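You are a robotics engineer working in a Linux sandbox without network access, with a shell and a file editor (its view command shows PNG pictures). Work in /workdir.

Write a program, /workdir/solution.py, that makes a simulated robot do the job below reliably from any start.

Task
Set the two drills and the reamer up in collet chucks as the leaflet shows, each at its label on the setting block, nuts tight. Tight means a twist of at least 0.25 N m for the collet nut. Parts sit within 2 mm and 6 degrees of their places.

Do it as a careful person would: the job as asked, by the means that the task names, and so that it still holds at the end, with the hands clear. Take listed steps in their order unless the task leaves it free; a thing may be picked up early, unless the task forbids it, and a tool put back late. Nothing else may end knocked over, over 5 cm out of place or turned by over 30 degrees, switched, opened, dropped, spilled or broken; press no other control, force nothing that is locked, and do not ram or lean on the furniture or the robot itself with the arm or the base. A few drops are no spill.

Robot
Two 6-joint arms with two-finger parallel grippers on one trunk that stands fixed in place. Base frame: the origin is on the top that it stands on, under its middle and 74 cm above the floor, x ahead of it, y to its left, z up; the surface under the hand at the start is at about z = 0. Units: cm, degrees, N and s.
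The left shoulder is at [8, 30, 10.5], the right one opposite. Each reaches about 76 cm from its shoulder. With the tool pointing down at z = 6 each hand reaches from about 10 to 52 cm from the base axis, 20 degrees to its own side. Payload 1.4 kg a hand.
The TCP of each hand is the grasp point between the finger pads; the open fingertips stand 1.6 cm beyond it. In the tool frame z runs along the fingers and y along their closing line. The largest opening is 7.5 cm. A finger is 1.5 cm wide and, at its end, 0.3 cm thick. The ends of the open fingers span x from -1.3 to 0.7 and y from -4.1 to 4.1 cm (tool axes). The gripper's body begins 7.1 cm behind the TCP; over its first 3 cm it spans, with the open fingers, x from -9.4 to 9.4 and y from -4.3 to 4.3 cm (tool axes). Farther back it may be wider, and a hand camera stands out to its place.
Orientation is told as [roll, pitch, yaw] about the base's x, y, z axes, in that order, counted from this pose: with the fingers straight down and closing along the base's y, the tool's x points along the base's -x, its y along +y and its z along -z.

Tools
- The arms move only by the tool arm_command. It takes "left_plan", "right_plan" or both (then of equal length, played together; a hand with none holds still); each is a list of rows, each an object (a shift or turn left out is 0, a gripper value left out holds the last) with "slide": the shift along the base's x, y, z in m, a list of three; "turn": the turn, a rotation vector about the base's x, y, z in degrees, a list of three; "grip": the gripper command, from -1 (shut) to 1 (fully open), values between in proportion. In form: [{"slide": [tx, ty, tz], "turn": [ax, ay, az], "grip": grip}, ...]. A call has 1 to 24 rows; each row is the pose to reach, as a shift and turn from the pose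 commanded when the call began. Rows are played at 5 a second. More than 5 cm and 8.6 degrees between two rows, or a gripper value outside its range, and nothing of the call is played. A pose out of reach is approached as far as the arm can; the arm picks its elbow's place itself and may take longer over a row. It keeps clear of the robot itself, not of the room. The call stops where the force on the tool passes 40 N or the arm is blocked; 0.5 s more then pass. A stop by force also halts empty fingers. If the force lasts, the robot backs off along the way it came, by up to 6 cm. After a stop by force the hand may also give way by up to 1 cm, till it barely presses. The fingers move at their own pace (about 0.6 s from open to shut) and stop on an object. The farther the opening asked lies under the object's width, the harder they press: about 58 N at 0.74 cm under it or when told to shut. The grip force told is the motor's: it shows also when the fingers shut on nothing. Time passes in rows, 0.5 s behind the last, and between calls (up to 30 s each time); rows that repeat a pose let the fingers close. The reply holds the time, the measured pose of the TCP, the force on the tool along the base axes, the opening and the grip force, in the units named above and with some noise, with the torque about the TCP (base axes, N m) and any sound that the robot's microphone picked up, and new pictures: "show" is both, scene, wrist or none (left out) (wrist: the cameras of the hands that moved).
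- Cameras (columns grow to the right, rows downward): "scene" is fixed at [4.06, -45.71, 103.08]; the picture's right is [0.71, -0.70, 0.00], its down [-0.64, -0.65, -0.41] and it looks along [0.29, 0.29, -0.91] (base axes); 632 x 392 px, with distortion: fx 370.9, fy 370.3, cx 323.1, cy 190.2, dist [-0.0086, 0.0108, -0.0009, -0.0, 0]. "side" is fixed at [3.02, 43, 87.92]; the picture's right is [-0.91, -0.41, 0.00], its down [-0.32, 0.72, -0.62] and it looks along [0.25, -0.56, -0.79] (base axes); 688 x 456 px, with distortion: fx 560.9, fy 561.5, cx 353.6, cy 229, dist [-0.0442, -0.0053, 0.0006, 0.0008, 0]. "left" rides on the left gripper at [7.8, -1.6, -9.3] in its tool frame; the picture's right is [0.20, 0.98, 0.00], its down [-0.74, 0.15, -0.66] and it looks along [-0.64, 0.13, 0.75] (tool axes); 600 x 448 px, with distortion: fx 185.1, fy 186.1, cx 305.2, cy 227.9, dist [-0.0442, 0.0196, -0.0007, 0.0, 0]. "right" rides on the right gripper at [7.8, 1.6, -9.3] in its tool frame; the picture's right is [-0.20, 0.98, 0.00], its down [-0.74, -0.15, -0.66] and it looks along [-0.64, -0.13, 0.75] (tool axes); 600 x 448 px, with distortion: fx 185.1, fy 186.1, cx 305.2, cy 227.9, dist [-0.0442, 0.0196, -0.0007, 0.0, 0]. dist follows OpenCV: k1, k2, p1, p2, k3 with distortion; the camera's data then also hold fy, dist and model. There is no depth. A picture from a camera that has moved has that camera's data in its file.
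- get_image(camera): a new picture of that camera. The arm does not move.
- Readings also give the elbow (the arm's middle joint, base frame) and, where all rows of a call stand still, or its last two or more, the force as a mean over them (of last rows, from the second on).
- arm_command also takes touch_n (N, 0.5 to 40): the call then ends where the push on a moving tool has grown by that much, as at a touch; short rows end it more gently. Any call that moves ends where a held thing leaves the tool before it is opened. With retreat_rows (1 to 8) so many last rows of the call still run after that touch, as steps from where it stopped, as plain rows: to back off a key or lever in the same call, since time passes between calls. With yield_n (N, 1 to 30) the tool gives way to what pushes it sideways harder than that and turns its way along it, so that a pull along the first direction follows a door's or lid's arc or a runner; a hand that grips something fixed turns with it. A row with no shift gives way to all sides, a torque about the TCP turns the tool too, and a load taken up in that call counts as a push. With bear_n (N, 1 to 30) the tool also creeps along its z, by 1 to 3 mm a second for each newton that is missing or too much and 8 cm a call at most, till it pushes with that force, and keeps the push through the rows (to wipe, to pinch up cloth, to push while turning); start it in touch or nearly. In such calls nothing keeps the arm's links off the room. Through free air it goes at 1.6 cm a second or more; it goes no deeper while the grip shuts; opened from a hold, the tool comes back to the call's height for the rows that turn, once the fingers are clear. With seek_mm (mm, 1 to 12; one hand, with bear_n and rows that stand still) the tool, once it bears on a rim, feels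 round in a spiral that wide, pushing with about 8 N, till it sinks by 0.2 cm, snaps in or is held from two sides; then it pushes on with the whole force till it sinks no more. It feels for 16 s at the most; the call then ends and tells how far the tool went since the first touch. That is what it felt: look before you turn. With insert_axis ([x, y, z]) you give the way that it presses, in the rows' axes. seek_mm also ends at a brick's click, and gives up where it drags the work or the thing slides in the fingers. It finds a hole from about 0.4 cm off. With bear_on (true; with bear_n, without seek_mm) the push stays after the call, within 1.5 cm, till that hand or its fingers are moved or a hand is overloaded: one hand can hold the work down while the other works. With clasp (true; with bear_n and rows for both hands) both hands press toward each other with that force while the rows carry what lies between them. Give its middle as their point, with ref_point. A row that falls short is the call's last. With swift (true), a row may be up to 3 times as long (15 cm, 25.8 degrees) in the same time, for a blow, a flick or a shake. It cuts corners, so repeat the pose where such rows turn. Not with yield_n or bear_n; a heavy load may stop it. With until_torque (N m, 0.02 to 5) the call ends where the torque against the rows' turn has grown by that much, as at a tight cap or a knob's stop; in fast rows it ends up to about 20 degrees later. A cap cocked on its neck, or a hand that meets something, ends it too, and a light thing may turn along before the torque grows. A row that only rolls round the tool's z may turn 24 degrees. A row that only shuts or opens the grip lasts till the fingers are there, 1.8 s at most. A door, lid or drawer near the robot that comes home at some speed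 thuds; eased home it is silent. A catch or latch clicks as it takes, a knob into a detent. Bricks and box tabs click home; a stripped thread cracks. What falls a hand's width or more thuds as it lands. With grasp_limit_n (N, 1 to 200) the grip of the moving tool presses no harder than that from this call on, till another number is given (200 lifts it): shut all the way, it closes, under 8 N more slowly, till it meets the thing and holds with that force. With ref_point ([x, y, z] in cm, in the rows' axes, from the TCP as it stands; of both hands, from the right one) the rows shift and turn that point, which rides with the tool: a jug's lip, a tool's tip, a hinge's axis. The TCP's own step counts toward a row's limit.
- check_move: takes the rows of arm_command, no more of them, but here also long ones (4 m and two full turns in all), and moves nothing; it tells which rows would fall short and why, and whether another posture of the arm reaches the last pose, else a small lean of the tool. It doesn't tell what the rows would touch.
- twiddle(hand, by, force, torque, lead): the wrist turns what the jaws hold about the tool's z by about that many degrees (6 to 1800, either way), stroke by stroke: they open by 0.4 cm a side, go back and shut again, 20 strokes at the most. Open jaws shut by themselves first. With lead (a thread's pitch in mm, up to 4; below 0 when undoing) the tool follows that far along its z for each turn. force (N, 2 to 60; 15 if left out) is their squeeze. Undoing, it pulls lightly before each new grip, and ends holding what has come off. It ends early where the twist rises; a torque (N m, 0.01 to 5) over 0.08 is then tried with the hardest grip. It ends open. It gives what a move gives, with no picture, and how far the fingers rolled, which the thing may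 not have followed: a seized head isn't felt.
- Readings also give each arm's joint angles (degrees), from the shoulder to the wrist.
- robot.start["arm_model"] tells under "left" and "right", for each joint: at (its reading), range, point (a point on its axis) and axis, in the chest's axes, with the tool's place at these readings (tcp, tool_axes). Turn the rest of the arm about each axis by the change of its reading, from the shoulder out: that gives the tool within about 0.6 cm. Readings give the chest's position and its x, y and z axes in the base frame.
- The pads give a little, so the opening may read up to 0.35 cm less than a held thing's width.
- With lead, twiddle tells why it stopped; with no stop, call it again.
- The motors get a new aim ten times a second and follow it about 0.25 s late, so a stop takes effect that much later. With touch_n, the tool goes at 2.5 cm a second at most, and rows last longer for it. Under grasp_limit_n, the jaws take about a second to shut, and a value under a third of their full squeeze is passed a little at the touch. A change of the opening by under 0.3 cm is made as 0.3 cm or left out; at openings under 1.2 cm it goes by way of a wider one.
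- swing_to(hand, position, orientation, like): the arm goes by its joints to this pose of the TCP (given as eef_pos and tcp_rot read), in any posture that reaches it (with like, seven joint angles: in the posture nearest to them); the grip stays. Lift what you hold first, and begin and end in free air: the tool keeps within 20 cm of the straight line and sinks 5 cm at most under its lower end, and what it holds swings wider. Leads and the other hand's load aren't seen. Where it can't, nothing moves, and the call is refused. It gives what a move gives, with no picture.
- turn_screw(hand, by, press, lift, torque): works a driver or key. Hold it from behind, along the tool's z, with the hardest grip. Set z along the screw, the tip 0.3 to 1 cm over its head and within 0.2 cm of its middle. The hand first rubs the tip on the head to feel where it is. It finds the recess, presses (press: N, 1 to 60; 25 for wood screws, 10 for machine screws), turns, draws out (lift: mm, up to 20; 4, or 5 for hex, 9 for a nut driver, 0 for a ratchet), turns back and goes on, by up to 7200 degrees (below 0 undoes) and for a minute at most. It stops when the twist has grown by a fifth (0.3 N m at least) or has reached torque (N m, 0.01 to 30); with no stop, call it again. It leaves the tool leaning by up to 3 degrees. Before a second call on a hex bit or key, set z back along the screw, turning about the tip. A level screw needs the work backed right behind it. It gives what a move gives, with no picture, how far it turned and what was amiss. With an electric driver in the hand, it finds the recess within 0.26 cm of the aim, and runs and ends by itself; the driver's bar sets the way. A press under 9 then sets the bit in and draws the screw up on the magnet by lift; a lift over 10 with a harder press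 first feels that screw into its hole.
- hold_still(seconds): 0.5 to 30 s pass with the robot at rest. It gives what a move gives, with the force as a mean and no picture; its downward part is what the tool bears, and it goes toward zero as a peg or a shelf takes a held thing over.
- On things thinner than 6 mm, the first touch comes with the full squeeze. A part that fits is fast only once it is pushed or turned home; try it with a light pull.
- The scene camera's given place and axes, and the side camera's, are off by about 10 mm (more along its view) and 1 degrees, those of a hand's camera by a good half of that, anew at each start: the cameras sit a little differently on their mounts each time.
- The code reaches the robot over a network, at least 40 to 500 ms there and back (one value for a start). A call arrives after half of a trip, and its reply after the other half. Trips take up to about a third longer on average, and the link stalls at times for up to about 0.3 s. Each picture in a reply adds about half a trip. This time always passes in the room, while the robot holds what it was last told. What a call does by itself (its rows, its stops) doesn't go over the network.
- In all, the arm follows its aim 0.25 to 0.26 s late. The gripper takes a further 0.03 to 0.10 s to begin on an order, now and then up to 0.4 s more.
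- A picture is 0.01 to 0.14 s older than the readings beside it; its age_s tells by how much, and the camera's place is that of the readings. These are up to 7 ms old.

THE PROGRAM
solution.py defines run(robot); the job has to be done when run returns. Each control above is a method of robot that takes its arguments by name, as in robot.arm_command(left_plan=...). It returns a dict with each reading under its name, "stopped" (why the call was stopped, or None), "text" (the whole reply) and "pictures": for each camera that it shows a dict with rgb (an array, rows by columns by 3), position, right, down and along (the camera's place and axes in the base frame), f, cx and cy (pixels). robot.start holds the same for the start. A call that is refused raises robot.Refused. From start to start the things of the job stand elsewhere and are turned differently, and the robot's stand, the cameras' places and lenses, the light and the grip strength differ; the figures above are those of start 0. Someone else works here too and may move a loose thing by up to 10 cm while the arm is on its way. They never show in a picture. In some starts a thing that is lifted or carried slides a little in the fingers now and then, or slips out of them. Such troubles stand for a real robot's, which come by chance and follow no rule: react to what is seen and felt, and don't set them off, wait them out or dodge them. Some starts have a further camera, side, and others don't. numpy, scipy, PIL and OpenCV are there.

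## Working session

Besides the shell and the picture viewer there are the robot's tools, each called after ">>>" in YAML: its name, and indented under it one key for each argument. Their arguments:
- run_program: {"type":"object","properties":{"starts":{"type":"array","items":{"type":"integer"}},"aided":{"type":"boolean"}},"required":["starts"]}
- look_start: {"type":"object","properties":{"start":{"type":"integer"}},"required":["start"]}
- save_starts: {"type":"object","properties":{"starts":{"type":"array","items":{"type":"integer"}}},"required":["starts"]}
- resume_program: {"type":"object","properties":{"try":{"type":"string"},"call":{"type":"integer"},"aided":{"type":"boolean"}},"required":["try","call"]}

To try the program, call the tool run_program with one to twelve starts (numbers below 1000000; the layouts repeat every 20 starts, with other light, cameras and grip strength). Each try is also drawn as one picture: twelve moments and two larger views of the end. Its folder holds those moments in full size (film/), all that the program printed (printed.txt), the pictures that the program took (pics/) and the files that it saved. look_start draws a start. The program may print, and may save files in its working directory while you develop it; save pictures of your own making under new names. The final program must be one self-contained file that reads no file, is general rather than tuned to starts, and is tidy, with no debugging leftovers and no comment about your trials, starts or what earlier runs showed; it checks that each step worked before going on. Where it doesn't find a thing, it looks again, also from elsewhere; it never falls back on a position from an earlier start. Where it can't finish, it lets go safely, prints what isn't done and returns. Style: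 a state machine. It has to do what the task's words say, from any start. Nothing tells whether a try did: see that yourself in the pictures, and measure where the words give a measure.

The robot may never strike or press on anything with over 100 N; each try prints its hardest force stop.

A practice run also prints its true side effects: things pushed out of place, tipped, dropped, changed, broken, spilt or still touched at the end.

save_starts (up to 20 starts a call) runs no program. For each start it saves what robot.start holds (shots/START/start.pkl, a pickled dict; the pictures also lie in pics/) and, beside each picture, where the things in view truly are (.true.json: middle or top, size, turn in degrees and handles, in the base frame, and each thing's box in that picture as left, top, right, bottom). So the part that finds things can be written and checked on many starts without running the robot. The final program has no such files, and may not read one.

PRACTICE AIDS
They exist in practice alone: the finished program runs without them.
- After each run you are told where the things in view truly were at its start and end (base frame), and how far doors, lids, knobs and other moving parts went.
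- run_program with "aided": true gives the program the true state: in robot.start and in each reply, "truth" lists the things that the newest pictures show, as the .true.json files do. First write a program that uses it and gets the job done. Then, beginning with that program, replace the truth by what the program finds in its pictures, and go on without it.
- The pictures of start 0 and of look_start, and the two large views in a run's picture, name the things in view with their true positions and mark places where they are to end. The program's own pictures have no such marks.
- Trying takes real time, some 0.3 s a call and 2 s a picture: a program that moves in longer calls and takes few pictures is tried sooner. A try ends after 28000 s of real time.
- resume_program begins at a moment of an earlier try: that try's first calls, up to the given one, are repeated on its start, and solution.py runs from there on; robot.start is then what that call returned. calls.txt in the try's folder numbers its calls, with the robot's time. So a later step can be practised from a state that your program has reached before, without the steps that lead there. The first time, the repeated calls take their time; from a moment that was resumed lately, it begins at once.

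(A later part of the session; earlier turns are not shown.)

```bash
cd /workdir && cat src/70_chart.py src/75_scout.py
```

```text
# ---------------------------------------------------------------- keeping track of things

class Part(Thing):
    """A chuck, collet, tool or nut."""

    def __init__(self, kalman, kind):
        super().__init__(kalman, kind.name, kind.shape, Pose(), np.zeros(6))
        self.kind = kind
        self.hold = None       # how the fingers have it
        self.station = None    # the label at which it has been set in
        self.turned = 0.0      # how far a nut has been screwed on
        self.tight = False
        self.flutes = 0.0      # the evidence that a lying tool is believed the right way round

    @property
    def spins(self):
        """The turns about its axis that a picture from afar does not tell apart."""
        return range(0, 180, 26) if self.shape is CHUCK else (0,)


@dataclass
class Seat:
    """Where a part is to be set down: in the block, in a chuck, or for a while on the bench."""
    placement: Pose
    entry: float = 0.5
    spins: tuple = tuple(range(0, 360, 15))
    carrier: Thing = None
    station: int = None

    def pose(self, spin=0, lift=0.0):
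        pose = self.carrier.pose @ self.placement if self.carrier else self.placement
        return Pose(pose.p + Z * lift, pose.R @ about(Z, spin))

    def misfit(self, part):
        """How far a part is beside the seat, how far above it, and how much it leans."""
        seat, pose = self.pose(), part.pose
        return norm((pose.p - seat.p)[:2]), (pose.p - seat.p)[2], angle(pose.axis, seat.axis)

    def holds(self, part):
        aside, above, lean = self.misfit(part)
        spin = bearing(part.pose.R[:, 0]) - bearing(self.pose().R[:, 0])
        askew = np.abs(wrap(np.subtract(self.spins, spin))).min()
        return aside < 0.7 and abs(above) < (1.2 if part.shape in TOOLS else 0.45) and lean < 7 and askew < 15


class Chart:
    """The block, the stands and the parts, as far as they have been found."""

    def __init__(self, cell):
        self.cell = cell
        self.fixed, self.overview = {}, None
        self.parts = [Part(cell.kalman, kind) for step in STEPS for kind in step]

    @property
    def block(self):
        return self.fixed.get(BLOCK)

    @property
    def loose(self):
        return [part for part in self.parts if part.station is None and part in self.cell.things]

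    @property
    def missing(self):
        return [part for part in self.parts if part not in self.cell.things]

    @property
    def slack_nuts(self):
        return [part for part in self.parts if part.kind is NUT_KIND and part.station is not None and not part.tight]

    def stack(self, station):
        """The parts set in at a label, from the chuck upward."""
        return [part for part in self.parts if part.station == station and station is not None]

    def seats(self, kind):
        """The empty seats that are ready for a part of this kind."""
        seats = []
        for station in range(3):
            stack = self.stack(station)
            if self.block and len(stack) < len(STEPS) and STEPS[len(stack)][station] is kind:
                socket = Pose(((station - 1) * SOCKET_PITCH, 0, BLOCK_TOP - SHANK))
                seats.append(Seat(Pose(Z * kind.seat), kind.entry, carrier=stack[0], station=station) if stack else
                             Seat(socket, kind.entry, (0, 180), self.block, station))
        return sorted(seats, key=lambda seat: seat.pose().p[1])

    def perches(self, kind):
        """Where a chuck can wait in an empty socket, turned so that its flange rests on the rails."""
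        rise, spins = BLOCK.RAIL_TOP - BLOCK_TOP, tuple(spin for spin in Seat.spins if spin % 180)
        return [Seat(seat.placement.shifted(Z * rise), seat.entry - rise, spins, self.block)
                for seat in self.seats(kind) if kind is CHUCK_KIND]

    def berths(self, kind):
        """Every place where a part of this kind may stand in something."""
        return self.holes(kind.shape) + [seat.pose().p for seat in self.seats(kind) + self.perches(kind)]

    def holes(self, shape):
        """Where a part of this shape may stand in a stand."""
        stand = self.fixed.get(CHUCK_STAND if shape is CHUCK else TOOL_STAND)
        holes = CHUCK_HOLES if shape is CHUCK else TOOL_HOLES if shape in TOOLS else COLLET_HOLES
        return [stand.pose @ hole for hole in holes] if stand and shape is not NUT else []

    def ground(self, points):
        """The height of whatever stands on the bench at these points."""
        heights = np.zeros(len(points))
        for thing in self.cell.things:
            for solid in thing.shape.solids if thing.shape not in (LEAFLET, WALL) else ():
                heights = np.maximum(heights, Solid(thing.pose @ solid.corners).tops(points * (1, 1, 0)))
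        return heights

    def admit(self, part, pose):
        """Enter a part at a found pose; an upright one stands in a hole or on the bench."""
        hole = min((hole for hole in self.berths(part.kind) if norm((hole - pose.p)[:2]) < 1.6),
                   key=lambda hole: norm(hole - pose.p), default=None)
        if pose.axis[2] > 0.99 and (hole is not None or pose.p[2] < 0.5):
            tilt = 2 if part.shape is CHUCK or part.shape in TOOLS else 0.2
            part.put(Pose(pose.p * (1, 1, 0) if hole is None else hole, pose.R),
                     doubt(part.shape, pose.R, (0.5, 0.5, 0.03), (tilt, tilt, 0), 12))
        else:
            rise, tilt = (0.15 if part.shape is CHUCK else 0.06, 2) if at_rest(part.shape, pose) else (0.4, 8)
            part.put(pose, doubt(part.shape, pose.R, (0.5, 0.5, rise), (tilt, tilt, 8), 12))
        if part not in self.cell.things:
            self.cell.things.append(part)

    def settle(self, part, seat):
        """Enter a part as standing in a seat."""
        pose = Pose(seat.pose().p, turning(part.pose.axis, seat.pose().axis) @ part.pose.R)
        placement = seat.carrier.pose.inverse @ pose
        part.put(placement, doubt(part.shape, placement.R, (0.08, 0.08, 0.03), 0.5, 2), seat.carrier)
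        part.station = seat.station

    def seated(self, part):
        """Whether a part is found standing in one of its seats, as which it is then entered."""
        for seat in self.seats(part.kind) + self.perches(part.kind):
            if seat.holds(part):
                self.settle(part, seat)
                return True
        return False

    def forget(self, thing):
        if thing in self.cell.things:
            self.cell.things.remove(thing)
        if thing in self.parts:
            thing.put(thing.pose, np.zeros(6))
            thing.station, thing.turned, thing.tight, thing.flutes = None, 0.0, False, 0.0
        else:
            del self.fixed[thing.shape]

    def bearings(self, view):
        """Correct the camera's place by the fingers and by the large things in its picture."""
        for arm in self.cell.arms:
            if view.camera is arm.camera:
                self.cell.measure(view, arm.hand, 0.55)
        for thing in sorted(self.fixed.values(), key=lambda thing: norm(thing.centre - view.camera.pose.p)):
            if thing.shape is not LEAFLET:
                self.cell.measure(view, thing, 0.55)
        view.posture = self.cell.posture
        return view

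    def look(self, arm):
        return self.bearings(self.cell.picture(arm.name))

    def resemblance(self, view, part):
        """How well the colours in a picture agree with a part being where it is believed to be."""
        return likeness([Sight(self.cell, view, [part])], part.shape, part.pose.R, part.pose.p[None])[0]

    def read_flutes(self, view, part):
        """Turn the belief about a lying tool round if the pictures so far show its flutes at the other end."""
        if part.shape in TOOLS and part.pose.axis[2] < 0.95:
            part.flutes += fluting(self.cell, view, part)
            if part.flutes < 0:
                self.admit(part, part.pose @ Pose(Z * TOOL_LENGTH, about(X, 180)))
                part.flutes *= -1

    def recognise(self, view, part):
        """Whether a close picture shows a loose part at about its place, which it then corrects."""
        leeway = doubt(part.shape, part.pose.R, (0.8, 0.8, 0.05), (2, 2, 6), 8)
        fit = self.cell.track(view, part, leeway, 0.3, part.spins)
        if not fit or fit.support + self.resemblance(view, part) < part.kind.least + 0.1:
            return False
        self.read_flutes(view, part)
        return True


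# ---------------------------------------------------------------- finding things in the pictures

def within_reach(places):
    return places[np.min([np.linalg.norm(places - foot(side), axis=1) for side in SIDES.values()], 0) < 64]


def apart(places, place):
    return np.linalg.norm((places - place)[..., :2], axis=-1)


BENCH = within_reach(grid((2, 68), (-92, 70), 0.6))
WIDE_BENCH = grid((14, 74), (-68, 40), 1.2)
FIXTURES = {LEAFLET: 'leaflet', TOOL_STAND: 'tool stand', CHUCK_STAND: 'chuck stand'}


class Scout:
    """One search: the pictures taken for it, the places that hint at a part, and those looked at in vain."""

    def __init__(self, chart, lost_at=None):
        self.chart, self.cell, self.lost_at = chart, chart.cell, lost_at
        self.views, self.overview, self.hints, self.refuted = [], None, [], []
        self.places = within_reach(grid((4, 64), (-86, 62), 2))
        self.coverage = np.zeros(len(self.places))
        self.looks = 0

    def add(self, view):
        self.views = [*self.views[-11:], self.chart.bearings(view)]
        told = Sight(self.cell, view).read(self.places + Z, np.zeros((1, 3)), np.array([RED]))[:, 0, 1]
        self.coverage += told ** 3

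    def uncovered(self, view):
        """The pixels of a picture that show neither an arm nor a known part."""
        others = [thing for thing in self.cell.things if thing not in self.chart.parts]
        return 1 - view.spread(self.cell.hidden(view.camera, view.ends(), others), 7)

    def compare(self, view):
        """Take hints from what has changed in the fixed camera's picture since the last search."""
        self.add(view)
        self.overview = view
        if not self.chart.overview:
            return
        earlier, free = self.chart.overview
        free = free * self.uncovered(view)
        change = np.log((view.blurred(0.9) + 8) / (earlier.blurred(0.9) + 8)) * free[..., None]
        self.review(view, np.linalg.norm(change, axis=2) > 0.3)
        change = np.linalg.norm(change - cv2.GaussianBlur(change, (0, 0), 6), axis=2) * free
        change = cv2.GaussianBlur(np.clip(change - 0.1, 0, 0.3), (0, 0), 3)
        spots = BENCH + np.outer(self.chart.ground(BENCH) + 1, Z)
        strength = sample(change, view.pixels(view.camera.pose.local(spots)))
        while strength.max() > 0.012 and len(self.hints) < 5:
            self.hints.append(spots[strength.argmax()])
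            strength[apart(spots, self.hints[-1]) < 6] = 0

    def review(self, view, changed):
        """Forget a stand that has been moved, and what stood in it."""
        for stand in [thing for thing in self.chart.fixed.values() if thing.shape in (TOOL_STAND, CHUCK_STAND)]:
            points = view.camera.pose.local(stand.pose @ stand.shape.skin[:, :3])
            if sample(changed.astype(np.float32), view.pixels(points)).mean() > 0.25:
                for part in self.chart.loose:
                    if stand.shape.solids[-1].distance(stand.pose.local(part.pose.p)) < 0.5:
                        self.chart.forget(part)
                self.chart.forget(stand)
                self.lost_at = None

    def conclude(self):
        for view in self.cell.recall([self.overview]):
            self.chart.overview = view, self.uncovered(view)

    def sights(self, views):
        return [Sight(self.cell, view) for view in self.cell.recall(views)]

    def remeasure(self):
        for view in self.cell.recall(self.views):
            self.chart.bearings(view)

    def next_spot(self):
        """The part of the bench most worth a further look."""
        self.looks += 1
        centre, reach = (self.lost_at, 12) if self.lost_at is not None else (vec(28, -10, 0), 40)
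        want = np.exp(-1.5 * self.coverage - apart(self.places, centre) / reach) * (self.chart.ground(self.places) < 1)
        gaps = apart(self.places[:, None], self.places)
        best = (np.exp(-(gaps / 8) ** 2) @ want * np.sqrt(want)).argmax()
        self.coverage += 0.5 * np.exp(-(gaps[best] / 6) ** 2)
        return self.places[best]

    def find_fixtures(self):
        cell, fixed = self.cell, self.chart.fixed
        if BLOCK not in fixed:
            found = [(*best, view) for view in cell.recall(self.views)
                     for best in search([Sight(cell, view)], BLOCK, BENCH)]
            score, pose, view = max(found, key=lambda item: item[0], default=(0, None, None))
            if score < 0.45:
                return
            fixed[BLOCK] = cell.add('block', BLOCK, pose, spread_of((1.5, 1.5, 0.02), (0.02, 0.02, 3)))
            self.views.insert(0, self.views.pop(self.views.index(view)))
            self.remeasure()
        known = len(fixed)
        for shape, name in FIXTURES.items():
            for score, pose in search(self.sights(self.views), shape, WIDE_BENCH) if shape not in fixed else ():
                if score > 0.5:
                    fixed[shape] = cell.add(name, shape, pose, spread_of((0.8, 0.8, 0.02), (0.02, 0.02, 3)))
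                if score > 0.5 and shape is LEAFLET:
                    cell.add('wall', WALL, Pose(pose @ vec(0, 9.65, 0), fixed[BLOCK].pose.R), np.zeros(6))
        if len(fixed) > known:
            self.remeasure()

    def find_tools(self):
        """Tell the tools in their stand apart by their colours."""
        parts = [part for part in self.chart.missing if part.shape in TOOLS]
        holes = [hole for hole in self.chart.holes(TOOLS[0])
                 if all(norm(part.pose.p - hole) > 1 for part in self.chart.loose)]
        if parts and holes and self.lost_at is None:
            sights = self.sights(self.views)
            scores = np.array([likeness(sights, part.shape, np.eye(3), np.array(holes)) for part in parts])
            for i, j in zip(*linear_sum_assignment(-scores)):
                self.chart.admit(parts[i], Pose(holes[j]))

    def fresh(self, places):
        return np.min([apart(places, place) for place in [vec(999, 0, 0), *self.refuted]], 0) > 3

    def find_parts(self):
        """Enter the parts that plainly stand upright. Gives the likeliest place for another, or None."""
        self.find_tools()
        leads = [(0.3, hint) for hint in self.hints]
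        for kind in dict.fromkeys(part.kind for part in self.chart.missing):
            parts = [part for part in self.chart.missing if part.kind is kind]
            for score, pose in search(self.sights(self.views), kind.shape, BENCH[self.fresh(BENCH)], len(parts) + 2):
                if parts and score > kind.least and pose.axis[2] > 0.99 and self.lost_at is None \
                        and kind not in TOOL_KINDS:
                    self.chart.admit(parts.pop(), pose)
                elif parts and score > kind.least * max(0.8 - 0.08 * self.looks, 0.3):
                    leads.append((min(score / kind.least, 1.5), pose @ kind.shape.centre))
        if self.lost_at is not None:
            below = self.lost_at * (1, 1, 0)
            leads.append((0.7, below + Z * (self.chart.ground(below[None])[0] + 1)))
            leads = [(worth + 1.2 * any(apart(hint, place) < 5 for hint in self.hints) - apart(below, place) / 40, place)
                     for worth, place in leads]
        leads = [lead for lead in leads if self.chart.missing and self.fresh(lead[1])]
        return max(leads, key=lambda lead: lead[0])[1] if leads else None

    def resting(self, shape, place):
        """For each way that a shape can be turned, the places near a spot where it would stay so."""
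        ground = self.chart.ground(grid((-12, 12), (-12, 12), 0.25) + place).reshape(97, 97)
        props = cv2.dilate(ground, np.ones((5, 5)))
        shifts = grid((-3.6, 3.6), (-3.6, 3.6), 0.3)
        points = np.vstack([shape.corners, shape.cloud[::len(shape.cloud) // 80 + 1]]) - shape.centre
        turns = [about(Z, yaw) @ rest.pose.R for rest in RESTS[shape]
                 for yaw in range(0, rest.yaws.stop, max(rest.yaws.step // 2, 1))]
        for R in turns:
            yield R, place * (1, 1, 0) + shifts - Z * (points @ R[2]).min() - R @ shape.centre
        if not ground[16:-16, 16:-16].any():
            return
        ways = [way for way in sphere(1500) if 0 < way[2] < 0.9] if shape in TOOLS else sphere(300)
        for R in turns + [turning(Z, way) for way in ways]:
            cloud = points @ R.T
            cells = tuple(np.rint((shifts[:, None, :2] + cloud[:, :2] + 12) / 0.25).astype(int).T[::-1])
            heights, under = (ground[cells].T - cloud[:, 2]).max(1), props[cells].T
            touching = heights[:, None] + cloud[:, 2] - under < 0.12
            borne = (touching @ (cloud @ ring(1, 0, 8)[:, :3].T > -0.35)).all(1) & (touching * under).any(1)
            if borne.any():
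                yield R, place * (1, 1, 0) + shifts[borne] + np.outer(heights[borne], Z) - R @ shape.centre

    def guesses(self, sights, part, place):
        """The likeliest poses of a part near a place: at rest on something, propped up, or in a hole."""
        shape, found = part.shape, []
        options = [(np.eye(3), hole[None]) for hole in self.chart.berths(part.kind) if apart(hole, place) < 5]
        for R, places in options + list(self.resting(shape, place)):
            scores = agreement(sights, shape, R, places)
            pose = Pose(places[scores.argmax()], R)
            found.append((scores.max() + 0.1 * at_rest(shape, pose), pose))
        chosen = []
        for _, pose in sorted(found, key=lambda item: -item[0]):
            alike = [other for other in chosen if abs(other.axis[2] - pose.axis[2]) < 0.2]
            if len(chosen) < 7 and len(alike) < 3 and all(angle(pose.axis, other.axis) > 14 for other in alike):
                chosen.append(pose)
        return chosen

    def fit(self, part, guess, views):
        self.chart.admit(part, guess)
        for view in self.cell.recall(views):
            self.cell.measure(view, part, 0.2)

    def rating(self, part, guess, views, sights):
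        """By how much a part, fitted to all the views from a guess, passes for being there."""
        with self.cell.kalman.supposing():
            self.fit(part, guess, views)
            fits = [fit for view in self.cell.recall(views) if (fit := self.cell.align(view, part)[0])]
            support = sum(fit.support * fit.length for fit in fits) / (sum(fit.length for fit in fits) + 40)
            rating = support + agreement(sights, part.shape, part.pose.R, part.pose.p[None])[0] / 2
        self.chart.forget(part)
        return rating + 0.08 * at_rest(part.shape, guess) - part.kind.sure

    def examine(self, place, views):
        """Which missing part the views show best near a place: its rating, the part and its rough pose."""
        sights = self.sights(views)
        parts = {part.kind: part for part in self.chart.missing}.values()
        guesses = [(part, pose @ Pose(R=about(Z, spin))) for part in parts
                   for pose in self.guesses(sights, part, place) for spin in part.spins]
        return max(((self.rating(*guess, views, sights), *guess) for guess in guesses), key=lambda item: item[0])

    def accept(self, part, guess, views):
        self.fit(part, guess, views)
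        for view in self.cell.recall(views):
            self.chart.read_flutes(view, part)
        self.hints = [hint for hint in self.hints if apart(hint, part.centre) > 6]
        self.chart.seated(part)
```

```bash
cd /workdir && cat src/80_plans.py
```

```text
# ---------------------------------------------------------------- choosing how to take and place a part

PITCHES = (8, 15, 25, 35, 45, 53, 60, 75, 90, 105, 118, 128, 140, 155, 170, -15, -35, -50, -60, -75, -90, -110, -130)
STAND_OFF, LEAST_GAP = 5.5, 0.3
STROKE_OPENING = NUT_HOLD.width + 1.2


@cache
def adjusted(shape, hold, pitch, hand):
    """A hold, moved along the part until the fingers miss the rest of it; None if they never do."""
    for rise in (0, 0.3, 0.6, 0.9):
        moved = replace(hold, height=hold.height + rise)
        clouds = [moved.grasp(azimuth, pitch).local(shape.cloud) for azimuth in (0, 45, 90)]
        if hand.gaps(np.vstack(clouds), hold.opening - (1.2 if hold.width < 4.3 else 0.8)).min() > 0.28:
            return moved
    return None


def crowding(room, tools, width):
    """A cost for how near some tool poses bring an arm to other things."""
    gap = min(room.gap(room.arm.linkage.joints_for(tool), width) for tool in tools)
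    return np.inf if gap < LEAST_GAP else max(0.7 / gap - 0.35, 0)


def cheapest(options):
    """Of (first cost, functions for further costs, item), the least total cost and its item."""
    best = np.inf, None
    for cost, further, item in sorted(options, key=lambda option: option[0]):
        for each in further:
            cost += each() if cost < best[0] else 0
        if cost < best[0]:
            best = cost, item
    return best


@dataclass
class Transfer:
    """One arm takes a part with a grasp and sets it down in a seat."""
    arm: Arm
    part: Part
    hold: Hold
    grasp: Pose
    seat: Seat
    planned: Pose
    spin: float = 0.0

    def taking(self):
        """The grasp follows the part's place and axis, but not its spin."""
        pose = self.part.pose
        return Pose(pose.p, turning(self.planned.axis, pose.axis) @ self.planned.R) @ self.grasp

    def placing(self, lift):
        return self.seat.pose(self.spin, lift) @ self.part.placement.inverse

    @property
    def above(self):
        return self.seat.misfit(self.part)[1]

    @property
    def outdated(self):
        distance, degrees = self.planned.gap(self.part.pose)
        return distance > 1 or degrees > 8


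class Planner:
    """Chooses arms, grasps, resting places and viewpoints, shunning the tool poses that have failed."""

    def __init__(self, chart):
        self.chart, self.cell = chart, chart.cell
        self.shunned = []

    def strain(self, arm, tools):
        """A cost for how near some tool poses bring an arm to its limits."""
        postures = [arm.linkage.joints_for(tool) for tool in tools]
        least = min(map(slack, postures))
        if least < 2.5:
            return np.inf
        shun = sum(2 * np.exp(-norm(np.divide(tools[0].gap(other), (4, 25))) ** 2) for other in self.shunned)
        return 3 / least + 0.5 * (postures[0][5] / 100) ** 2 + 0.5 * ((postures[0][4] - 90) / 50) ** 2 + shun

    def lift_for(self, kind, pose):
        """How far a part has to rise to be free of its hole and of the bench."""
        if any(norm(hole - pose.p) < 1 for hole in self.chart.berths(kind)):
            return 5.2 if kind is CHUCK_KIND else 4.2
        return 2.5

    def grasps(self, shape, hold, pose, hand):
        """The grasps that come from above, each no deeper than the bench allows."""
        first = bearing(-pose.R[2]) if abs(pose.axis[2]) < 0.95 else 0
        tips = hand.extremes(hold.opening)[0]
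        for azimuth, pitch in itertools.product(first + np.arange(0, 360, 15), PITCHES):
            tool = pose @ hold.grasp(azimuth, pitch)
            if tool.axis[2] < -0.45 and abs(tool.R[2, 1]) < 0.55:
                depth = round(hold.depth + max(0.15 - (tool @ tips)[:, 2].min(), 0) / -tool.axis[2], 1)
                fitted = depth < 1.55 and adjusted(shape, replace(hold, depth=depth), pitch, hand)
                if fitted:
                    yield fitted, azimuth, pitch

    def placing(self, room, seat, grasp, hold):
        """The least cost of setting down a part that is grasped so, and the spin for it."""
        options = []
        for spin in seat.spins:
            low, high = (seat.pose(spin, lift) @ grasp for lift in (0, seat.entry + 1.5))
            tools = [low, high, backed(low, 3.5)]
            options.append((self.strain(room.arm, tools), [partial(crowding, room, tools, hold.opening)], spin))
        return cheapest(options)

    def room_at(self, arm, part, seat):
        return Room(arm, [part, *self.chart.stack(seat.station)], alone=True)

    def direct(self, part, pose, seat):
        """The least cost of bringing a part from a pose to a seat in one go, and the way to do it."""
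        kind, options = part.kind, []
        lift = self.lift_for(kind, pose)

        @cache
        def placing(room, hold, azimuth, pitch):
            return self.placing(room, seat, hold.grasp(azimuth, pitch), hold)[0]

        for arm in self.cell.arms:
            here, there = Room(arm, [part], alone=True), self.room_at(arm, part, seat)
            for basic in kind.holds[:1] if seat.carrier else kind.holds:
                for hold, azimuth, pitch in self.grasps(kind.shape, basic, pose, arm.hand.shape):
                    grasp = hold.grasp(azimuth, pitch)
                    tool = pose @ grasp
                    tools = [tool, backed(tool, 2.5), backed(tool, STAND_OFF), tool.shifted(Z * lift)]
                    slant = abs(pitch - 10) if seat.carrier else angle(tool.axis, -Z)
                    cost = self.strain(arm, tools) + min(slant / 35, 1.5) ** 2 + abs(tool.R[2, 1]) * (pose.axis[2] < 0.9)
                    further = (partial(placing, there, hold, azimuth if len(seat.spins) < 3 else 0, pitch),
                               partial(crowding, here, tools, hold.opening))
                    options.append((cost, further, Transfer(arm, part, hold, grasp, seat, pose)))
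        return cheapest(options)

    def free_spots(self, part, near):
        """Some free spots in the middle of the bench, the roomiest and nearest first."""
        spots = grid((18, 44), (-50, 26), 4)
        free = np.minimum(Room(self.cell.right, [part], alone=True).tree.query(spots + 2 * Z)[0], 11)
        order = np.argsort(np.linalg.norm(spots - near, axis=1) / 8 - free)
        chosen = []
        for spot in spots[order][free[order] > 6.5]:
            if len(chosen) < 6 and all(norm(spot - other) > 9 for other in chosen):
                chosen.append(spot)
        return chosen

    def rests(self, part, leans=(0,)):
        """Seats on the bench: upright, then lying, with the upper end raised by each of the leans."""
        shape = part.shape
        spots = self.free_spots(part, (part.centre + self.chart.block.centre) / 2)
        if shape is NUT or shape in COLLETS:
            yield from (Seat(Pose(spot)) for spot in spots)
        lying = next(rest.pose.R for rest in RESTS[shape] if abs(rest.pose.axis[2]) < 0.5)
        for lean, spot, heading in itertools.product(leans, spots, range(0, 360, 45)):
            R = about(Z, heading) @ about(X, -lean) @ lying
            reach = shape.corners @ R.T
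            yield Seat(Pose(spot - (R @ shape.centre) * (1, 1, 0) - Z * reach[:, 2].min(), R))

    def onward(self, part, pose, seats):
        """The cheapest move from a pose into one of the seats; the earlier ones are preferred."""
        best = np.inf, None
        for rank, seat in enumerate(seats):
            extra = 1.2 * rank + 1.5 * (seat.station is None)
            taken = any(apart(other.pose.p, seat.pose().p) < 2 for other in self.chart.loose if other is not part)
            if extra < best[0] and not taken:
                cost, transfer = self.direct(part, pose, seat)
                best = min(best, (cost + extra, transfer), key=lambda option: option[0])
        return best

    def relay(self, part):
        """A first leg to a rest on the bench from which the part can be brought further."""
        best = np.inf, None
        seats = self.chart.perches(part.kind) or self.chart.seats(part.kind)
        for rest in self.rests(part):
            first, transfer = self.direct(part, part.pose, rest)
            if first < best[0]:
                second = self.onward(part, rest.pose(), seats)[0]
                best = min(best, (first + second, transfer), key=lambda option: option[0])
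                if best[0] < 6:
                    break
        return best[1]

    def transfer(self, kind):
        """The next move toward setting in a part of this kind, or None. Fallen ones go first."""
        seats = self.chart.seats(kind) + self.chart.perches(kind)
        parts = [part for part in self.chart.loose if part.kind is kind]
        parts.sort(key=lambda part: apart(part.centre, self.chart.block.centre))
        fallen = [part for part in parts if part.pose.axis[2] < 0.9 or part.pose.p[2] > 1.2]
        for group in [[part] for part in fallen] + [[part for part in parts if part not in fallen]]:
            options = (self.onward(part, part.pose, seats) for part in group)
            transfer = min(options, key=lambda option: option[0], default=(0, None))[1]
            if transfer:
                return transfer
        return next(filter(None, map(self.relay, parts)), None)

    def spin(self, move):
        """The best spin in which to set down the part as it now lies in the fingers, or None."""
        room = self.room_at(move.arm, move.part, move.seat)
        room.load = None
        return self.placing(room, move.seat, move.part.placement.inverse, move.hold)[1]

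    def aside(self, move):
        """A move that puts the part in hand down on the bench, or None."""
        moves = (replace(move, seat=rest) for rest in self.rests(move.part, (0, 15, 30, 45, 60, 90)))
        return next((each for each in moves if self.spin(each) is not None), None)

    def stroke(self, nut):
        """The arm, the pitch and the first and last azimuth of the widest stroke for turning a nut."""
        options = []
        for arm in self.cell.arms:
            room = Room(arm, self.chart.stack(nut.station), alone=True)
            azimuths = bearing(nut.centre - foot(arm.side)) + np.arange(-100, 101, 10)
            for pitch in (0, 8, 15, 25, 35, 45):
                span = []
                for azimuth in azimuths:
                    tool = Pose(nut.pose.p) @ NUT_HOLD.grasp(azimuth, pitch)
                    tools = [tool.shifted(Z * 0.3), tool.shifted(-0.7 * Z)]
                    free = self.strain(arm, tools) < 1.6 and crowding(room, tools, STROKE_OPENING) < 0.6
                    span = span[-15:] + [azimuth] if free else []
                    if len(span) > 3:
                        options.append((len(span) - pitch / 6, arm, pitch, span[-1], span[0]))
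        return max(options, key=lambda option: option[0])[1:] if options else None

    def vantage(self, point, distance, eyes):
        """An arm and a tool pose from which to see a point, unlike the earlier eyes if that can be."""
        around = point + ring(1.2, 0.5, 6)[:, :3]
        options = []

        def covered(eye):
            return 6 * self.cell.behind_things(eye, around).mean()

        for arm in self.cell.arms:
            room = Room(arm, alone=True)
            for azimuth, pitch, more in itertools.product(range(0, 360, 20), (0, 15, 30, 45, 60), (0, 4, 10, 20)):
                tool = Pose(point) @ Hold(0, distance + more, 0).grasp(azimuth, pitch)
                eye = tool @ arm.camera.placement.p
                alike = sum(max(1 - angle(eye - point, other - point) / 45, 0) for other in eyes)
                cost = self.strain(arm, [tool]) + 3 * alike + pitch / 40 + more / 8 if tool.p[2] > 11.5 else np.inf
                options.append((cost, [partial(covered, eye), partial(crowding, room, [tool], 7.5)], (arm, tool)))
        return cheapest(options)[1]
```

```bash
cd /workdir && cat src/90_job.py
```

```text
# ---------------------------------------------------------------- the job, as a state machine

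class State(Enum):
    SURVEY, SEARCH, INSPECT, CHOOSE, APPROACH, GRASP, CARRY, INSERT, RELEASE, TIGHTEN, RECOVER, FINISH = range(12)


LOOKOUTS = {'right': (-55, -5, 40), 'left': (10, -30, -65)}
THREAD_PITCH, TIGHT_TORQUE, LEAST_TURN, MOST_TURN = 0.15, 0.5, 700, 2400
MOST_LOOKS, MOST_SETBACKS = 18, 12


class Job:
    """Each state is a method that does one step, checks it, and names the next state."""

    def __init__(self, robot):
        self.robot, self.cell = robot, Cell(robot)
        self.chart = Chart(self.cell)
        self.planner, self.scout = Planner(self.chart), Scout(self.chart)
        self.move = self.lead = None
        self.setbacks = self.setbacks_in_hand = 0
        self.state = State.SURVEY

    def run(self):
        while self.state:
            self.step()

    def step(self):
        try:
            self.state = getattr(self, self.state.name.lower())()
        except (Setback, self.robot.Refused, np.linalg.LinAlgError) as trouble:
            print(f'{self.state.name.lower()}: {trouble}')
            self.setbacks += 1
            self.state = State.RECOVER

    def make_way(self, arm):
        for other in self.cell.arms:
            if other is not arm:
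                park(other)

    def miss(self, part):
        """Give up the belief about where a part is, and have it searched for near its last place."""
        self.scout = Scout(self.chart, part.centre)
        self.chart.forget(part)

    def lose(self, part, why):
        self.miss(part)
        raise Setback(f'the {part.name} {why}')

    # ------------------------------------------------------------ looking for things

    def survey(self):
        cell = self.cell
        for arm in cell.arms:
            self.scout.add(cell.picture(arm.name))
        for arm in (cell.right, cell.left):
            for heading in LOOKOUTS[arm.name]:
                opening = 7.5 if heading == LOOKOUTS[arm.name][0] else 0
                travel(arm, facing_out(arm.side, heading, 24, 21, 12), opening, show='wrist')
                self.scout.add(cell.picture(arm.name))
            park(arm)
        self.scout.compare(cell.picture('scene'))
        return State.SEARCH

    def peer_at(self, point, distance, views):
        """Add a picture of a point to some others, taken from elsewhere."""
        vantage = self.planner.vantage(point, distance, [view.eye for view in views])
        if vantage:
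            arm, tool = vantage
            self.planner.shunned.append(tool)
            self.make_way(arm)
            travel(arm, tool, 7.5, show='wrist')
            views.append(self.cell.picture(arm.name))
            self.scout.add(views[-1])

    def search(self):
        scout, chart = self.scout, self.chart
        scout.find_fixtures()
        self.lead = scout.find_parts() if chart.block else None
        if self.lead is not None and len(scout.refuted) < MOST_LOOKS:
            return State.INSPECT
        if not chart.missing or scout.looks >= MOST_LOOKS:
            scout.conclude()
            return State.CHOOSE if chart.block else State.FINISH
        self.peer_at(scout.next_spot(), 16, [])
        return State.SEARCH

    def inspect(self):
        scout, place, views, margin = self.scout, self.lead, [], -1
        for _ in range(2):
            for _ in range(2):
                self.peer_at(place, 9, views)
            if views:
                margin, part, guess = scout.examine(place, views)
                place = guess @ part.shape.centre
            if not -0.3 < margin < 0.15:
                break
        if margin > -0.015 * min(scout.looks + len(scout.refuted), 12):
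            scout.accept(part, guess, views)
        else:
            scout.refuted.append(self.lead)
        return State.SEARCH

    # ------------------------------------------------------------ moving a part

    def choose(self):
        chart = self.chart
        self.move, self.setbacks_in_hand = None, 0
        if chart.slack_nuts:
            return State.TIGHTEN
        level = min(len(chart.stack(station)) for station in range(3))
        if level == len(STEPS):
            return State.FINISH
        kinds = [kind for kind in dict.fromkeys(STEPS[level]) if chart.seats(kind)]
        for kind in sorted(kinds, key=lambda kind: chart.seats(kind)[0].pose().p[1]):
            self.move = self.planner.transfer(kind)
            if self.move:
                return State.APPROACH
        self.scout = Scout(chart)
        self.setbacks += 3
        for part in chart.loose:
            if part.kind in kinds:
                self.lose(part, 'cannot be taken as it seems to lie')
        raise Setback(f'no {kinds[0].name} has been found')

    def see_part(self):
        move = self.move
        if not self.chart.recognise(self.chart.look(move.arm), move.part):
            self.lose(move.part, 'is not where it was')

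    def approach(self):
        move = self.move
        self.make_way(move.arm)
        travel(move.arm, backed(move.taking(), STAND_OFF), move.hold.opening + 0.3, show='wrist')
        self.see_part()
        self.setbacks += 0.5 * move.outdated
        return State.CHOOSE if move.outdated and self.setbacks < MOST_SETBACKS else State.GRASP

    def grasp(self):
        move = self.move
        arm, part, hold = move.arm, move.part, move.hold
        arm.glide(backed(move.taking(), 2.5), opening=hold.opening, show='wrist')
        self.see_part()
        if angle(move.planned.axis, part.pose.axis) > 15:
            raise Setback(f'the {part.name} lies otherwise than it seemed')
        for _ in range(3):
            arm.glide(move.taking(), 0.6, touch_n=10)
            if arm.pose.gap(move.taking())[0] < 0.25:
                break
        if arm.pose.gap(move.taking())[0] > 0.45:
            raise Setback(f'the hand does not get to the {part.name}')
        lift = self.planner.lift_for(part.kind, part.pose)
        arm.grip(0)
        if not hold.fits(arm.width):
            self.lose(part, 'is not between the fingers')
        held = arm.pose.inverse @ part.pose
        held = held.shifted(-Y * (held @ (Z * hold.height))[1])
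        part.put(held, doubt(part.shape, held.R, 0.1, 1, 2, Z * hold.height), arm.linkage)
        arm.held, part.hold = part, hold
        arm.glide(arm.pose.shifted(Z * lift), 1.5, show='wrist')
        self.see_load(self.see_seat())
        return State.CARRY

    def slide(self, size=1.0):
        """How the part may have moved in the fingers."""
        part = self.move.part
        return doubt(part.shape, part.placement.R, (0.3 * size, 0.03, 0.5 * size), (0.5, 6 * size, 0.5), 3,
                     Z * part.hold.height)

    def see_seat(self):
        move = self.move
        view = self.chart.look(move.arm)
        for below in self.chart.stack(move.seat.station):
            if norm(below.centre - move.arm.pose.p) < 20:
                self.cell.measure(view, below, 0.45)
        return view

    def see_load(self, view):
        """Measure how the part lies in the fingers."""
        part = self.move.part
        if not any(self.cell.track(view, part, self.slide(size), least, part.spins)
                   for size, least in ((1, 0.5), (3, 0.45), (1, 0.3))):
            raise Setback(f'the {part.name} cannot be made out between the fingers')

    def carry(self):
        move = self.move
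        spin = self.planner.spin(move)
        if spin is None:
            raise Setback(f'the {move.part.name} cannot be set down as it is held')
        move.spin = spin
        travel(move.arm, move.placing(move.seat.entry + 1.5), show='wrist')
        self.see_load(self.see_seat())
        return State.INSERT

    def lowest(self):
        """How far above its seat the part has to be let go, for the fingers to stay clear."""
        move = self.move
        room = Room(move.arm)
        return next((lift for lift in np.arange(0, move.seat.entry, 0.1)
                     if room.hand_gap(move.placing(lift), move.arm.width + 0.2) > 0.25), move.seat.entry - 1)

    def line_up(self):
        """Hover just above the seat until the pictures show the part in line with it."""
        move = self.move
        for lift in (0.8, 0.4, 0.3, 0.3):
            move.arm.glide(move.placing(move.seat.entry + lift), 0.6, show='wrist')
            view = self.see_seat()
            if not self.cell.measure(view, move.part, 0.55):
                self.see_load(view)
            if lift < 0.5 and move.seat.misfit(move.part)[0] < 0.1:
                break

    def is_in(self):
        """Whether the part is so far down that it can be let go."""
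        move = self.move
        self.cell.measure(self.see_seat(), move.part, 0.45)
        return move.above < self.lowest() + 0.35

    def lower(self):
        """Lower the part until it is down or something stops it; whether it is down."""
        move = self.move
        entry, lowest = move.seat.entry, self.lowest()
        lifts = [*np.arange(entry + 0.1, entry - 0.6, -0.2), *np.arange(entry - 0.9, lowest, -0.45)]
        lifts = [lift for lift in lifts if lift > lowest] + [lowest if lowest else -0.3] * 2
        for _ in range(3):
            before = move.above
            goals = [move.placing(lift) for lift in lifts if lift < before]
            move.arm.play(move.arm.postures(goals or [move.arm.pose]), touch_n=7, show='wrist')
            if self.is_in():
                return True
            if before - move.above < 0.25:
                break
        return move.part.shape is not NUT and move.above < move.seat.entry - 1.6

    def feel_rim(self):
        """A tool stopped by the collet's face tells the height of its foot, which one camera cannot."""
        move, kalman = self.move, self.cell.kalman
        x, y, _ = move.part.pose.p
        kalman.loosen(move.part.slot, self.slide())
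        kalman.observe(vec(0, 0, 1, y, -x, 0) @ (move.part.jacobian() - move.seat.carrier.jacobian()),
                       move.seat.entry - 0.05 - move.above, 0.06)
        self.cell.measure(self.see_seat(), move.part, 0.45)

    def seek(self, millimetres):
        """Feel round for the hole; whether the part went in."""
        move, arm = self.move, self.move.arm
        axis = arm.reading.R @ arm.pose.R.T @ -move.seat.pose().axis
        arm.play([arm.linkage.q] * 2, bear_n=6, seek_mm=millimetres, insert_axis=axis.tolist(), show='wrist')
        arm.aim = arm.reading
        return self.is_in() or move.part.shape is not NUT and move.above < move.seat.entry - 1.6

    def insert(self):
        move = self.move
        if not move.seat.carrier:
            move.arm.glide(move.placing(-0.4), 0.4, touch_n=6)
            return State.RELEASE
        for millimetres in (4, 0, 5.5):
            self.line_up()
            if self.lower():
                return State.RELEASE
            if move.part.shape in TOOLS:
                self.feel_rim()
            if millimetres and self.seek(millimetres):
                return State.RELEASE
        raise Setback(f'the {move.part.name} does not go in')

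    def release(self):
        move, chart = self.move, self.chart
        arm, part, seat = move.arm, move.part, move.seat
        arm.held = None
        if seat.carrier:
            chart.settle(part, seat)
            part.station = None
        else:
            chart.admit(part, seat.pose(move.spin))
        arm.grip(move.hold.opening)
        withdraw(arm, 3.5, show='wrist')
        if not seat.carrier:
            self.see_part()
        else:
            leeway = doubt(part.shape, part.placement.R, (0.15, 0.15, 0.5), 3)
            if not self.cell.track(chart.look(arm), part, leeway, 0.35, part.spins) or not chart.seated(part):
                self.lose(part, 'does not sit in its place')
        if part.station is None:
            self.setbacks += 1
            self.planner.shunned.append(arm.pose)
        else:
            self.setbacks, self.planner.shunned = 0, []
        return State.CHOOSE if self.setbacks <= MOST_SETBACKS else State.FINISH

    # ------------------------------------------------------------ tightening

    def tighten(self):
        nut = self.chart.slack_nuts[0]
        chuck, plan = nut.carrier, self.planner.stroke(nut)
        if not plan:
            raise Setback('neither arm can turn the nut')
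        arm, pitch, first, last = plan

        def tool(azimuth):
            return Pose(chuck.pose @ (Z * nut.placement.p[2])) @ NUT_HOLD.grasp(azimuth, pitch)

        def heading():
            return (first + last) / 2 + wrap(bearing(-arm.pose.R[:, 0]) - (first + last) / 2)

        def swing(end):
            count = int(abs(end - heading()) / 7.8) + 1
            return arm.postures(map(tool, [*np.linspace(heading(), end, count + 1)[1:], end]))

        def turn(end, opening, **options):
            start = heading()
            reply = arm.play([arm.linkage.q] * 2 + swing(end), opening, 0.3, **options)
            if not NUT_HOLD.fits(arm.width):
                raise Setback('the fingers did not close on the nut')
            nut.turned += start - heading()
            nut.placement = Pose(Z * (NUT_KIND.seat - THREAD_PITCH * min(nut.turned / 360, 4.1)), nut.placement.R)
            return reply['stopped']

        self.make_way(arm)
        middle = (first + last) / 2
        travel(arm, backed(tool(middle), 3.5), STROKE_OPENING + 0.6, show='wrist')
        self.cell.measure(self.chart.look(arm), chuck, 0.4)
        arm.glide(tool(middle), 1.0, opening=STROKE_OPENING)
        while not nut.tight and nut.turned < MOST_TURN:
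            arm.play([arm.linkage.q] + swing(first), STROKE_OPENING, 0.3)
            stopped = turn(last, NUT_HOLD.width - 0.35, until_torque=0.3)
            while stopped and not nut.tight and heading() > last - 3:
                turn(heading() - 3, 0)
                nut.tight = arm.torque[2] > TIGHT_TORQUE
        arm.grip(STROKE_OPENING + 0.6)
        withdraw(arm, 3.5, show='wrist')
        if not nut.tight:
            nut.station, nut.turned = None, 0.0
            raise Setback('the nut does not take the thread')
        return State.CHOOSE

    # ------------------------------------------------------------ when something goes wrong

    def recover(self):
        move, cell = self.move, self.cell
        if self.setbacks > MOST_SETBACKS + 4:
            return State.FINISH
        if move and move.arm.held and move.hold.fits(move.arm.width):
            return self.recover_in_hand()
        self.move = None
        if move and move.arm.held:
            self.miss(move.part)
            move.arm.held = None
        elif move and move.part in self.chart.loose:
            self.planner.shunned.append(move.taking())
        if move and move.part in self.chart.missing:
            cell.take(self.robot.hold_still(seconds=2))
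            self.scout.add(cell.picture(move.arm.name))
        for arm in cell.arms:
            if arm.pose.p[2] < 14 or Room(arm, alone=True).gap(arm.linkage.q, arm.width) < 1:
                arm.grip(min(arm.width + 1.2, 7.5))
                withdraw(arm, 5)
        if self.setbacks > MOST_SETBACKS:
            return State.FINISH
        if not self.chart.missing:
            return State.CHOOSE
        for arm in cell.arms:
            park(arm)
        self.scout.compare(cell.picture('scene'))
        return State.SEARCH

    def recover_in_hand(self):
        """Try another way to the seat; failing that, put the part down to take it anew."""
        move = self.move
        self.setbacks_in_hand += 1
        if self.setbacks_in_hand < 5 and Room(move.arm, alone=True).gap(move.arm.linkage.q, move.arm.width) < 0.5:
            move.arm.glide(move.arm.pose.shifted(Z * np.clip(move.seat.entry + 1 - move.above, 1, 9)), 1.0)
        self.planner.shunned.append(move.placing(0))
        if self.setbacks_in_hand > 1 or self.planner.spin(move) is None:
            self.move = self.planner.aside(move) or move
        return State.CARRY

    def finish(self):
        for station, colour in enumerate(('red', 'blue', 'yellow')):
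            stack = self.chart.stack(station)
            undone = [f'no {step[station].name} is set in' for step in STEPS[len(stack):]]
            if undone or not stack[-1].tight:
                print(f'Not done at the {colour} label:', ', '.join(undone) or 'the nut is not tight')
        for arm in self.cell.arms:
            with suppress(Setback, self.robot.Refused):
                if arm.held:
                    arm.held, height = None, (arm.held.pose @ arm.held.shape.corners)[:, 2].min()
                    arm.glide(arm.pose.shifted(-Z * height), 0.5, touch_n=6)
                    arm.grip(min(arm.width + 2, 7.5))
                    withdraw(arm, 5)
                park(arm)


def run(robot):
    Job(robot).run()
```

```bash
cd /workdir && cat dev/job.py dev/rec.py dev/replay.py dev/build.sh dev/brief.sh dev/sub.py
```

```text
RESUME=None; LIMIT=None
def _wrap(cls,name,after):
    f=getattr(cls,name)
    def g(self,*a,**k):
        out=f(self,*a,**k); after(self,out,*a,**k); return out
    setattr(cls,name,g)
def _fit(f): return 'sup %.2f len %d off %.1f'%(f.support,f.length,norm(f.offset)) if f else 'NOFIT'
_wrap(Cell,'track',lambda s,o,view,thing,*a,**k: note('  track',desc(thing),_fit(o)))
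def _load(s,o,*a,**k): note('  load',np.round(s.move.seat.misfit(s.move.part),2),o if o is not None else '','F',s.move.arm.force,'w',s.move.arm.width)
for _n in ('line_up','is_in'): _wrap(Job,_n,_load)
_wrap(Job,'seek',lambda s,o,mm: note('!seek',mm,o))
_wrap(Job,'feel_rim',lambda s,o: note('!rim',desc(s.move.part)))
_wrap(Job,'tighten',lambda s,o: note('  turned',[(round(p.turned),p.tight) for p in s.chart.parts[9:]]))
_wrap(Scout,'compare',lambda s,o,v: note('  hints',s.hints))
_wrap(Scout,'accept',lambda s,o,part,*a: note('  accept',desc(part),part.flutes))
_wrap(Chart,'resemblance',lambda s,o,view,part: note('  resemblance',part.name,o))
_wrap(Scout,'examine',lambda s,o,place,views: note('  examine',place,len(views),o[0],o[1].name,o[2]@o[1].shape.centre,'tilt %.0f'%angle(o[2].axis,Z)))
_wrap(Job,'peer_at',lambda s,o,point,d,views: note('  peer',point,'from',views and views[-1].eye))
def _moved(s,o,*a,**k):
    if k.get('touch_n') or k.get('until_torque') and o['stopped'] or k.get('bear_n'): st(s,'  play')
_wrap(Arm,'play',_moved)
_wrap(Arm,'grip',lambda s,o,*a,**k: st(s,'  grip'))
_print=print
def print(*a,**k):
    if 'file' not in k: note('!!',*a)
    _print(*a,**k)
def main(r):
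    if r.start['time']>1:
        job=restore(r,*RESUME); job.robot=job.cell.robot=r; job.cell.take(r.start)
    else: job=Job(r)
    while job.state:
        checkpoint(job); s=job.state; t=time.process_time()
        note('==',s.name,'t=%.0f'%last()['time'],'cpu=%.0f'%t)
        job.step()
        if s.name in('SURVEY','SEARCH') and job.state is not State.SEARCH:
            for th in job.cell.things[1:]: note('   ',desc(th))
        if s is State.CHOOSE and job.state is State.APPROACH:
            m=job.move; note('   plan',m.arm.name,desc(m.part),'->',m.seat.station,'pitch %.0f'%np.degrees(np.arctan2(-m.grasp.R[2,0],-m.grasp.R[2,2])),'tilt %.0f'%angle(m.taking().axis,-Z))
        save_log()
        if LIMIT and LIMIT(job): break
    import resource; note('END t=%.0f cpu=%.0f rss=%d'%(last()['time'],time.process_time(),resource.getrusage(0).ru_maxrss/1000))
import pickle, traceback, os, glob, time
LOG=[]; BASE=[0]
_out=open('notes.txt','w')
np.set_printoptions(precision=2, suppress=True, linewidth=250)
def callno(): return len(LOG)-1+BASE[0]
def note(*a):
    print('[%d]'%callno(),*[round(float(x),2) if isinstance(x,(float,np.floating)) else x for x in a],file=_out,flush=True)
def _strip(o):
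    o=dict(o)
    if o.get('pictures'): o['pictures']={c:{k:v for k,v in p.items() if k!='rgb'} for c,p in o['pictures'].items()}
    return o
class Rec:
    def __init__(self, robot):
        self._r = robot; LOG.append(('start', {}, _strip(robot.start))); self.start = robot.start; self.Refused = robot.Refused
    def __getattr__(self, name):
        f = getattr(self._r, name)
        def call(**kw):
            try: out = f(**kw)
            except self.Refused as e:
                LOG.append((name,kw,{'refused':str(e)})); note('REFUSED',e); raise
            LOG.append((name, kw, _strip(out)))
            if out.get('stopped'): note('   stopped:',out['stopped'][:90])
            if 'heard' in out.get('text',''): note('   ',[l for l in out['text'].split('\n') if 'heard' in l])
            return out
        return call
def _consts():
    c={}
    for n,v in list(globals().items()):
        if n.isupper() and isinstance(v,(Shape,Kind)): c[n]=v
        if n.isupper() and isinstance(v,list) and v and isinstance(v[0],(Shape,Kind)): c.update({n+str(i):x for i,x in enumerate(v)})
    for n,v in list(c.items()):
        for i,h in enumerate(getattr(v,'holds',())): c[n+'.hold%d'%i]=h
    c.update({n:v for n,v in globals().items() if isinstance(v,type) and v.__module__==Pose.__module__})
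    c.update({'State.'+s.name:s for s in State})
    return c
def checkpoint(obj):
    ids={id(v):n for n,v in _consts().items()}
    class P(pickle.Pickler):
        def persistent_id(s,o):
            if isinstance(o,Rec): return 'robot'
            if isinstance(o,View): return 'view'
            return ids.get(id(o))
    os.makedirs('ck',exist_ok=True)
    with open('ck/%d.pkl'%callno(),'wb') as f: P(f).dump(obj)
def restore(r,run,call):
    c=_consts(); c['robot']=r; c['view']=None; BASE[0]=call
    class U(pickle.Unpickler):
        def persistent_load(s,n): return c[n]
    return U(open(glob.glob('/workdir/runs/%s/ck/%d.pkl'%(run,call))[0],'rb')).load()
def save_log():
    pickle.dump([('skip',{},{})]*BASE[0]+LOG, open('log.pkl', 'wb'))
def last(): return [o for n,k,o in LOG[-4:] if 'time' in o and 'right_width' in o][-1]
def st(arm,tag=''):
    o=last(); note(tag,'p',arm.pose.p,'w',arm.width,'F',arm.force,'T',arm.torque)
def truth(name,near):
    T=next((o['truth'] for n,k,o in LOG[::-1] if o.get('truth')),[])
    ts=[t for t in T if t['name']==name]
    if ts:
        t=min(ts,key=lambda t:norm(near-t['centre'])); return 'true-est %s yaw %s tilt %s'%(np.array(t['centre'])-near,t['yaw'],t['tilt'])
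    return ''
def desc(part):
    return '%s %s yaw %.1f tilt %.1f %s'%(part.name,part.centre,bearing(part.pose.R[:,0]),angle(part.pose.axis,Z),truth('collet '+part.name if part.name in('chuck','nut') else part.name,part.centre))
def run(robot):
    r = Rec(robot)
    try: main(r)
    except Exception: traceback.print_exc(); traceback.print_exc(file=_out)
    finally: save_log(); _out.close()
# offline replay of a logged run from a checkpoint
exec(open('/workdir/dev/lib.py').read())
os.makedirs('/tmp/rp',exist_ok=True); os.chdir('/tmp/rp')
exec(open('/workdir/dev/rec.py').read())
_out=sys.stdout
class Stop(Exception): pass
class Replay:
    class Refused(Exception): pass
    def __init__(s,run,call): s.L=load(run); s.i=call; s.start=s.L[call][2]; s.until=10**9
    def __getattr__(s,name):
        def call(**kw):
            s.i+=1
            if s.i>s.until or s.i>=len(s.L): raise Stop()
            n,k,o=s.L[s.i]
            if n!=name: raise Stop('diverged at %d: %s vs %s'%(s.i,name,n))
            return o
        return call
def at(run,call):
    LOG.clear(); rp=Replay(run,call); r=Rec(rp)
    job=restore(r,run,call); job.robot=job.cell.robot=r; job.cell.take(r.start); return job,rp
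def cks(run): return sorted(int(os.path.basename(f)[:-4]) for f in glob.glob('/workdir/runs/%s/ck/*.pkl'%run))
def seen(run,call):
    """job at the last checkpoint before the call, with the arms and picture of that call (no measurements)"""
    job,rp=at(run,max(c for c in cks(run) if c<call))
    for i in range(rp.i+1,call+1):
        if 'time' in rp.L[i][2]: job.cell.take(dict(rp.L[i][2],pictures=rp.L[i][2].get('pictures') if i==call else None)); LOG.append(rp.L[i])
    return job
def out(ims,cols): sheet(ims,cols,'/workdir/v/o.png')
#!/bin/bash
# build.sh job.py ['python line' ...] -> solution.py with recorder ; build.sh final -> clean
cd /workdir
if [ "$1" = final ]; then cat src/*.py > solution.py; else cat src/*.py dev/rec.py dev/$1 > solution.py; shift; for l in "$@"; do echo "$l" >> solution.py; done; fi
python3 -m py_compile solution.py
#!/bin/bash
# brief.sh RUN [from to] : compact notes
awk -v a=${2:-0} -v b=${3:-99999} '{n=substr($1,2,length($1)-2)+0} n>=a&&n<=b' /workdir/runs/$1/notes.txt | grep -v '^\[[0-9]*\]     [a-z]' | sed -e 's/  */ /g' -e 's/true-est/T/' -e 's/\[ /[/g' -e 's/ \]/]/g' -e 's/stopped in row/row/' -e 's/ cpu=[0-9]*$//' | cut -c1-${W:-150}
def sub(p,*pairs):
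    p='/workdir/src/'+p if not p.startswith('/') else p
    s=open(p).read()
    for a,b in pairs:
        assert a in s,(p,a)
        s=s.replace(a,b)
    open(p,'w').write(s)
def between(p,a,b,new):
    p='/workdir/src/'+p if not p.startswith('/') else p
    s=open(p).read(); i=s.index(a); j=s.index(b,i+1) if b else len(s)
    open(p,'w').write(s[:i]+new+s[j:])
```

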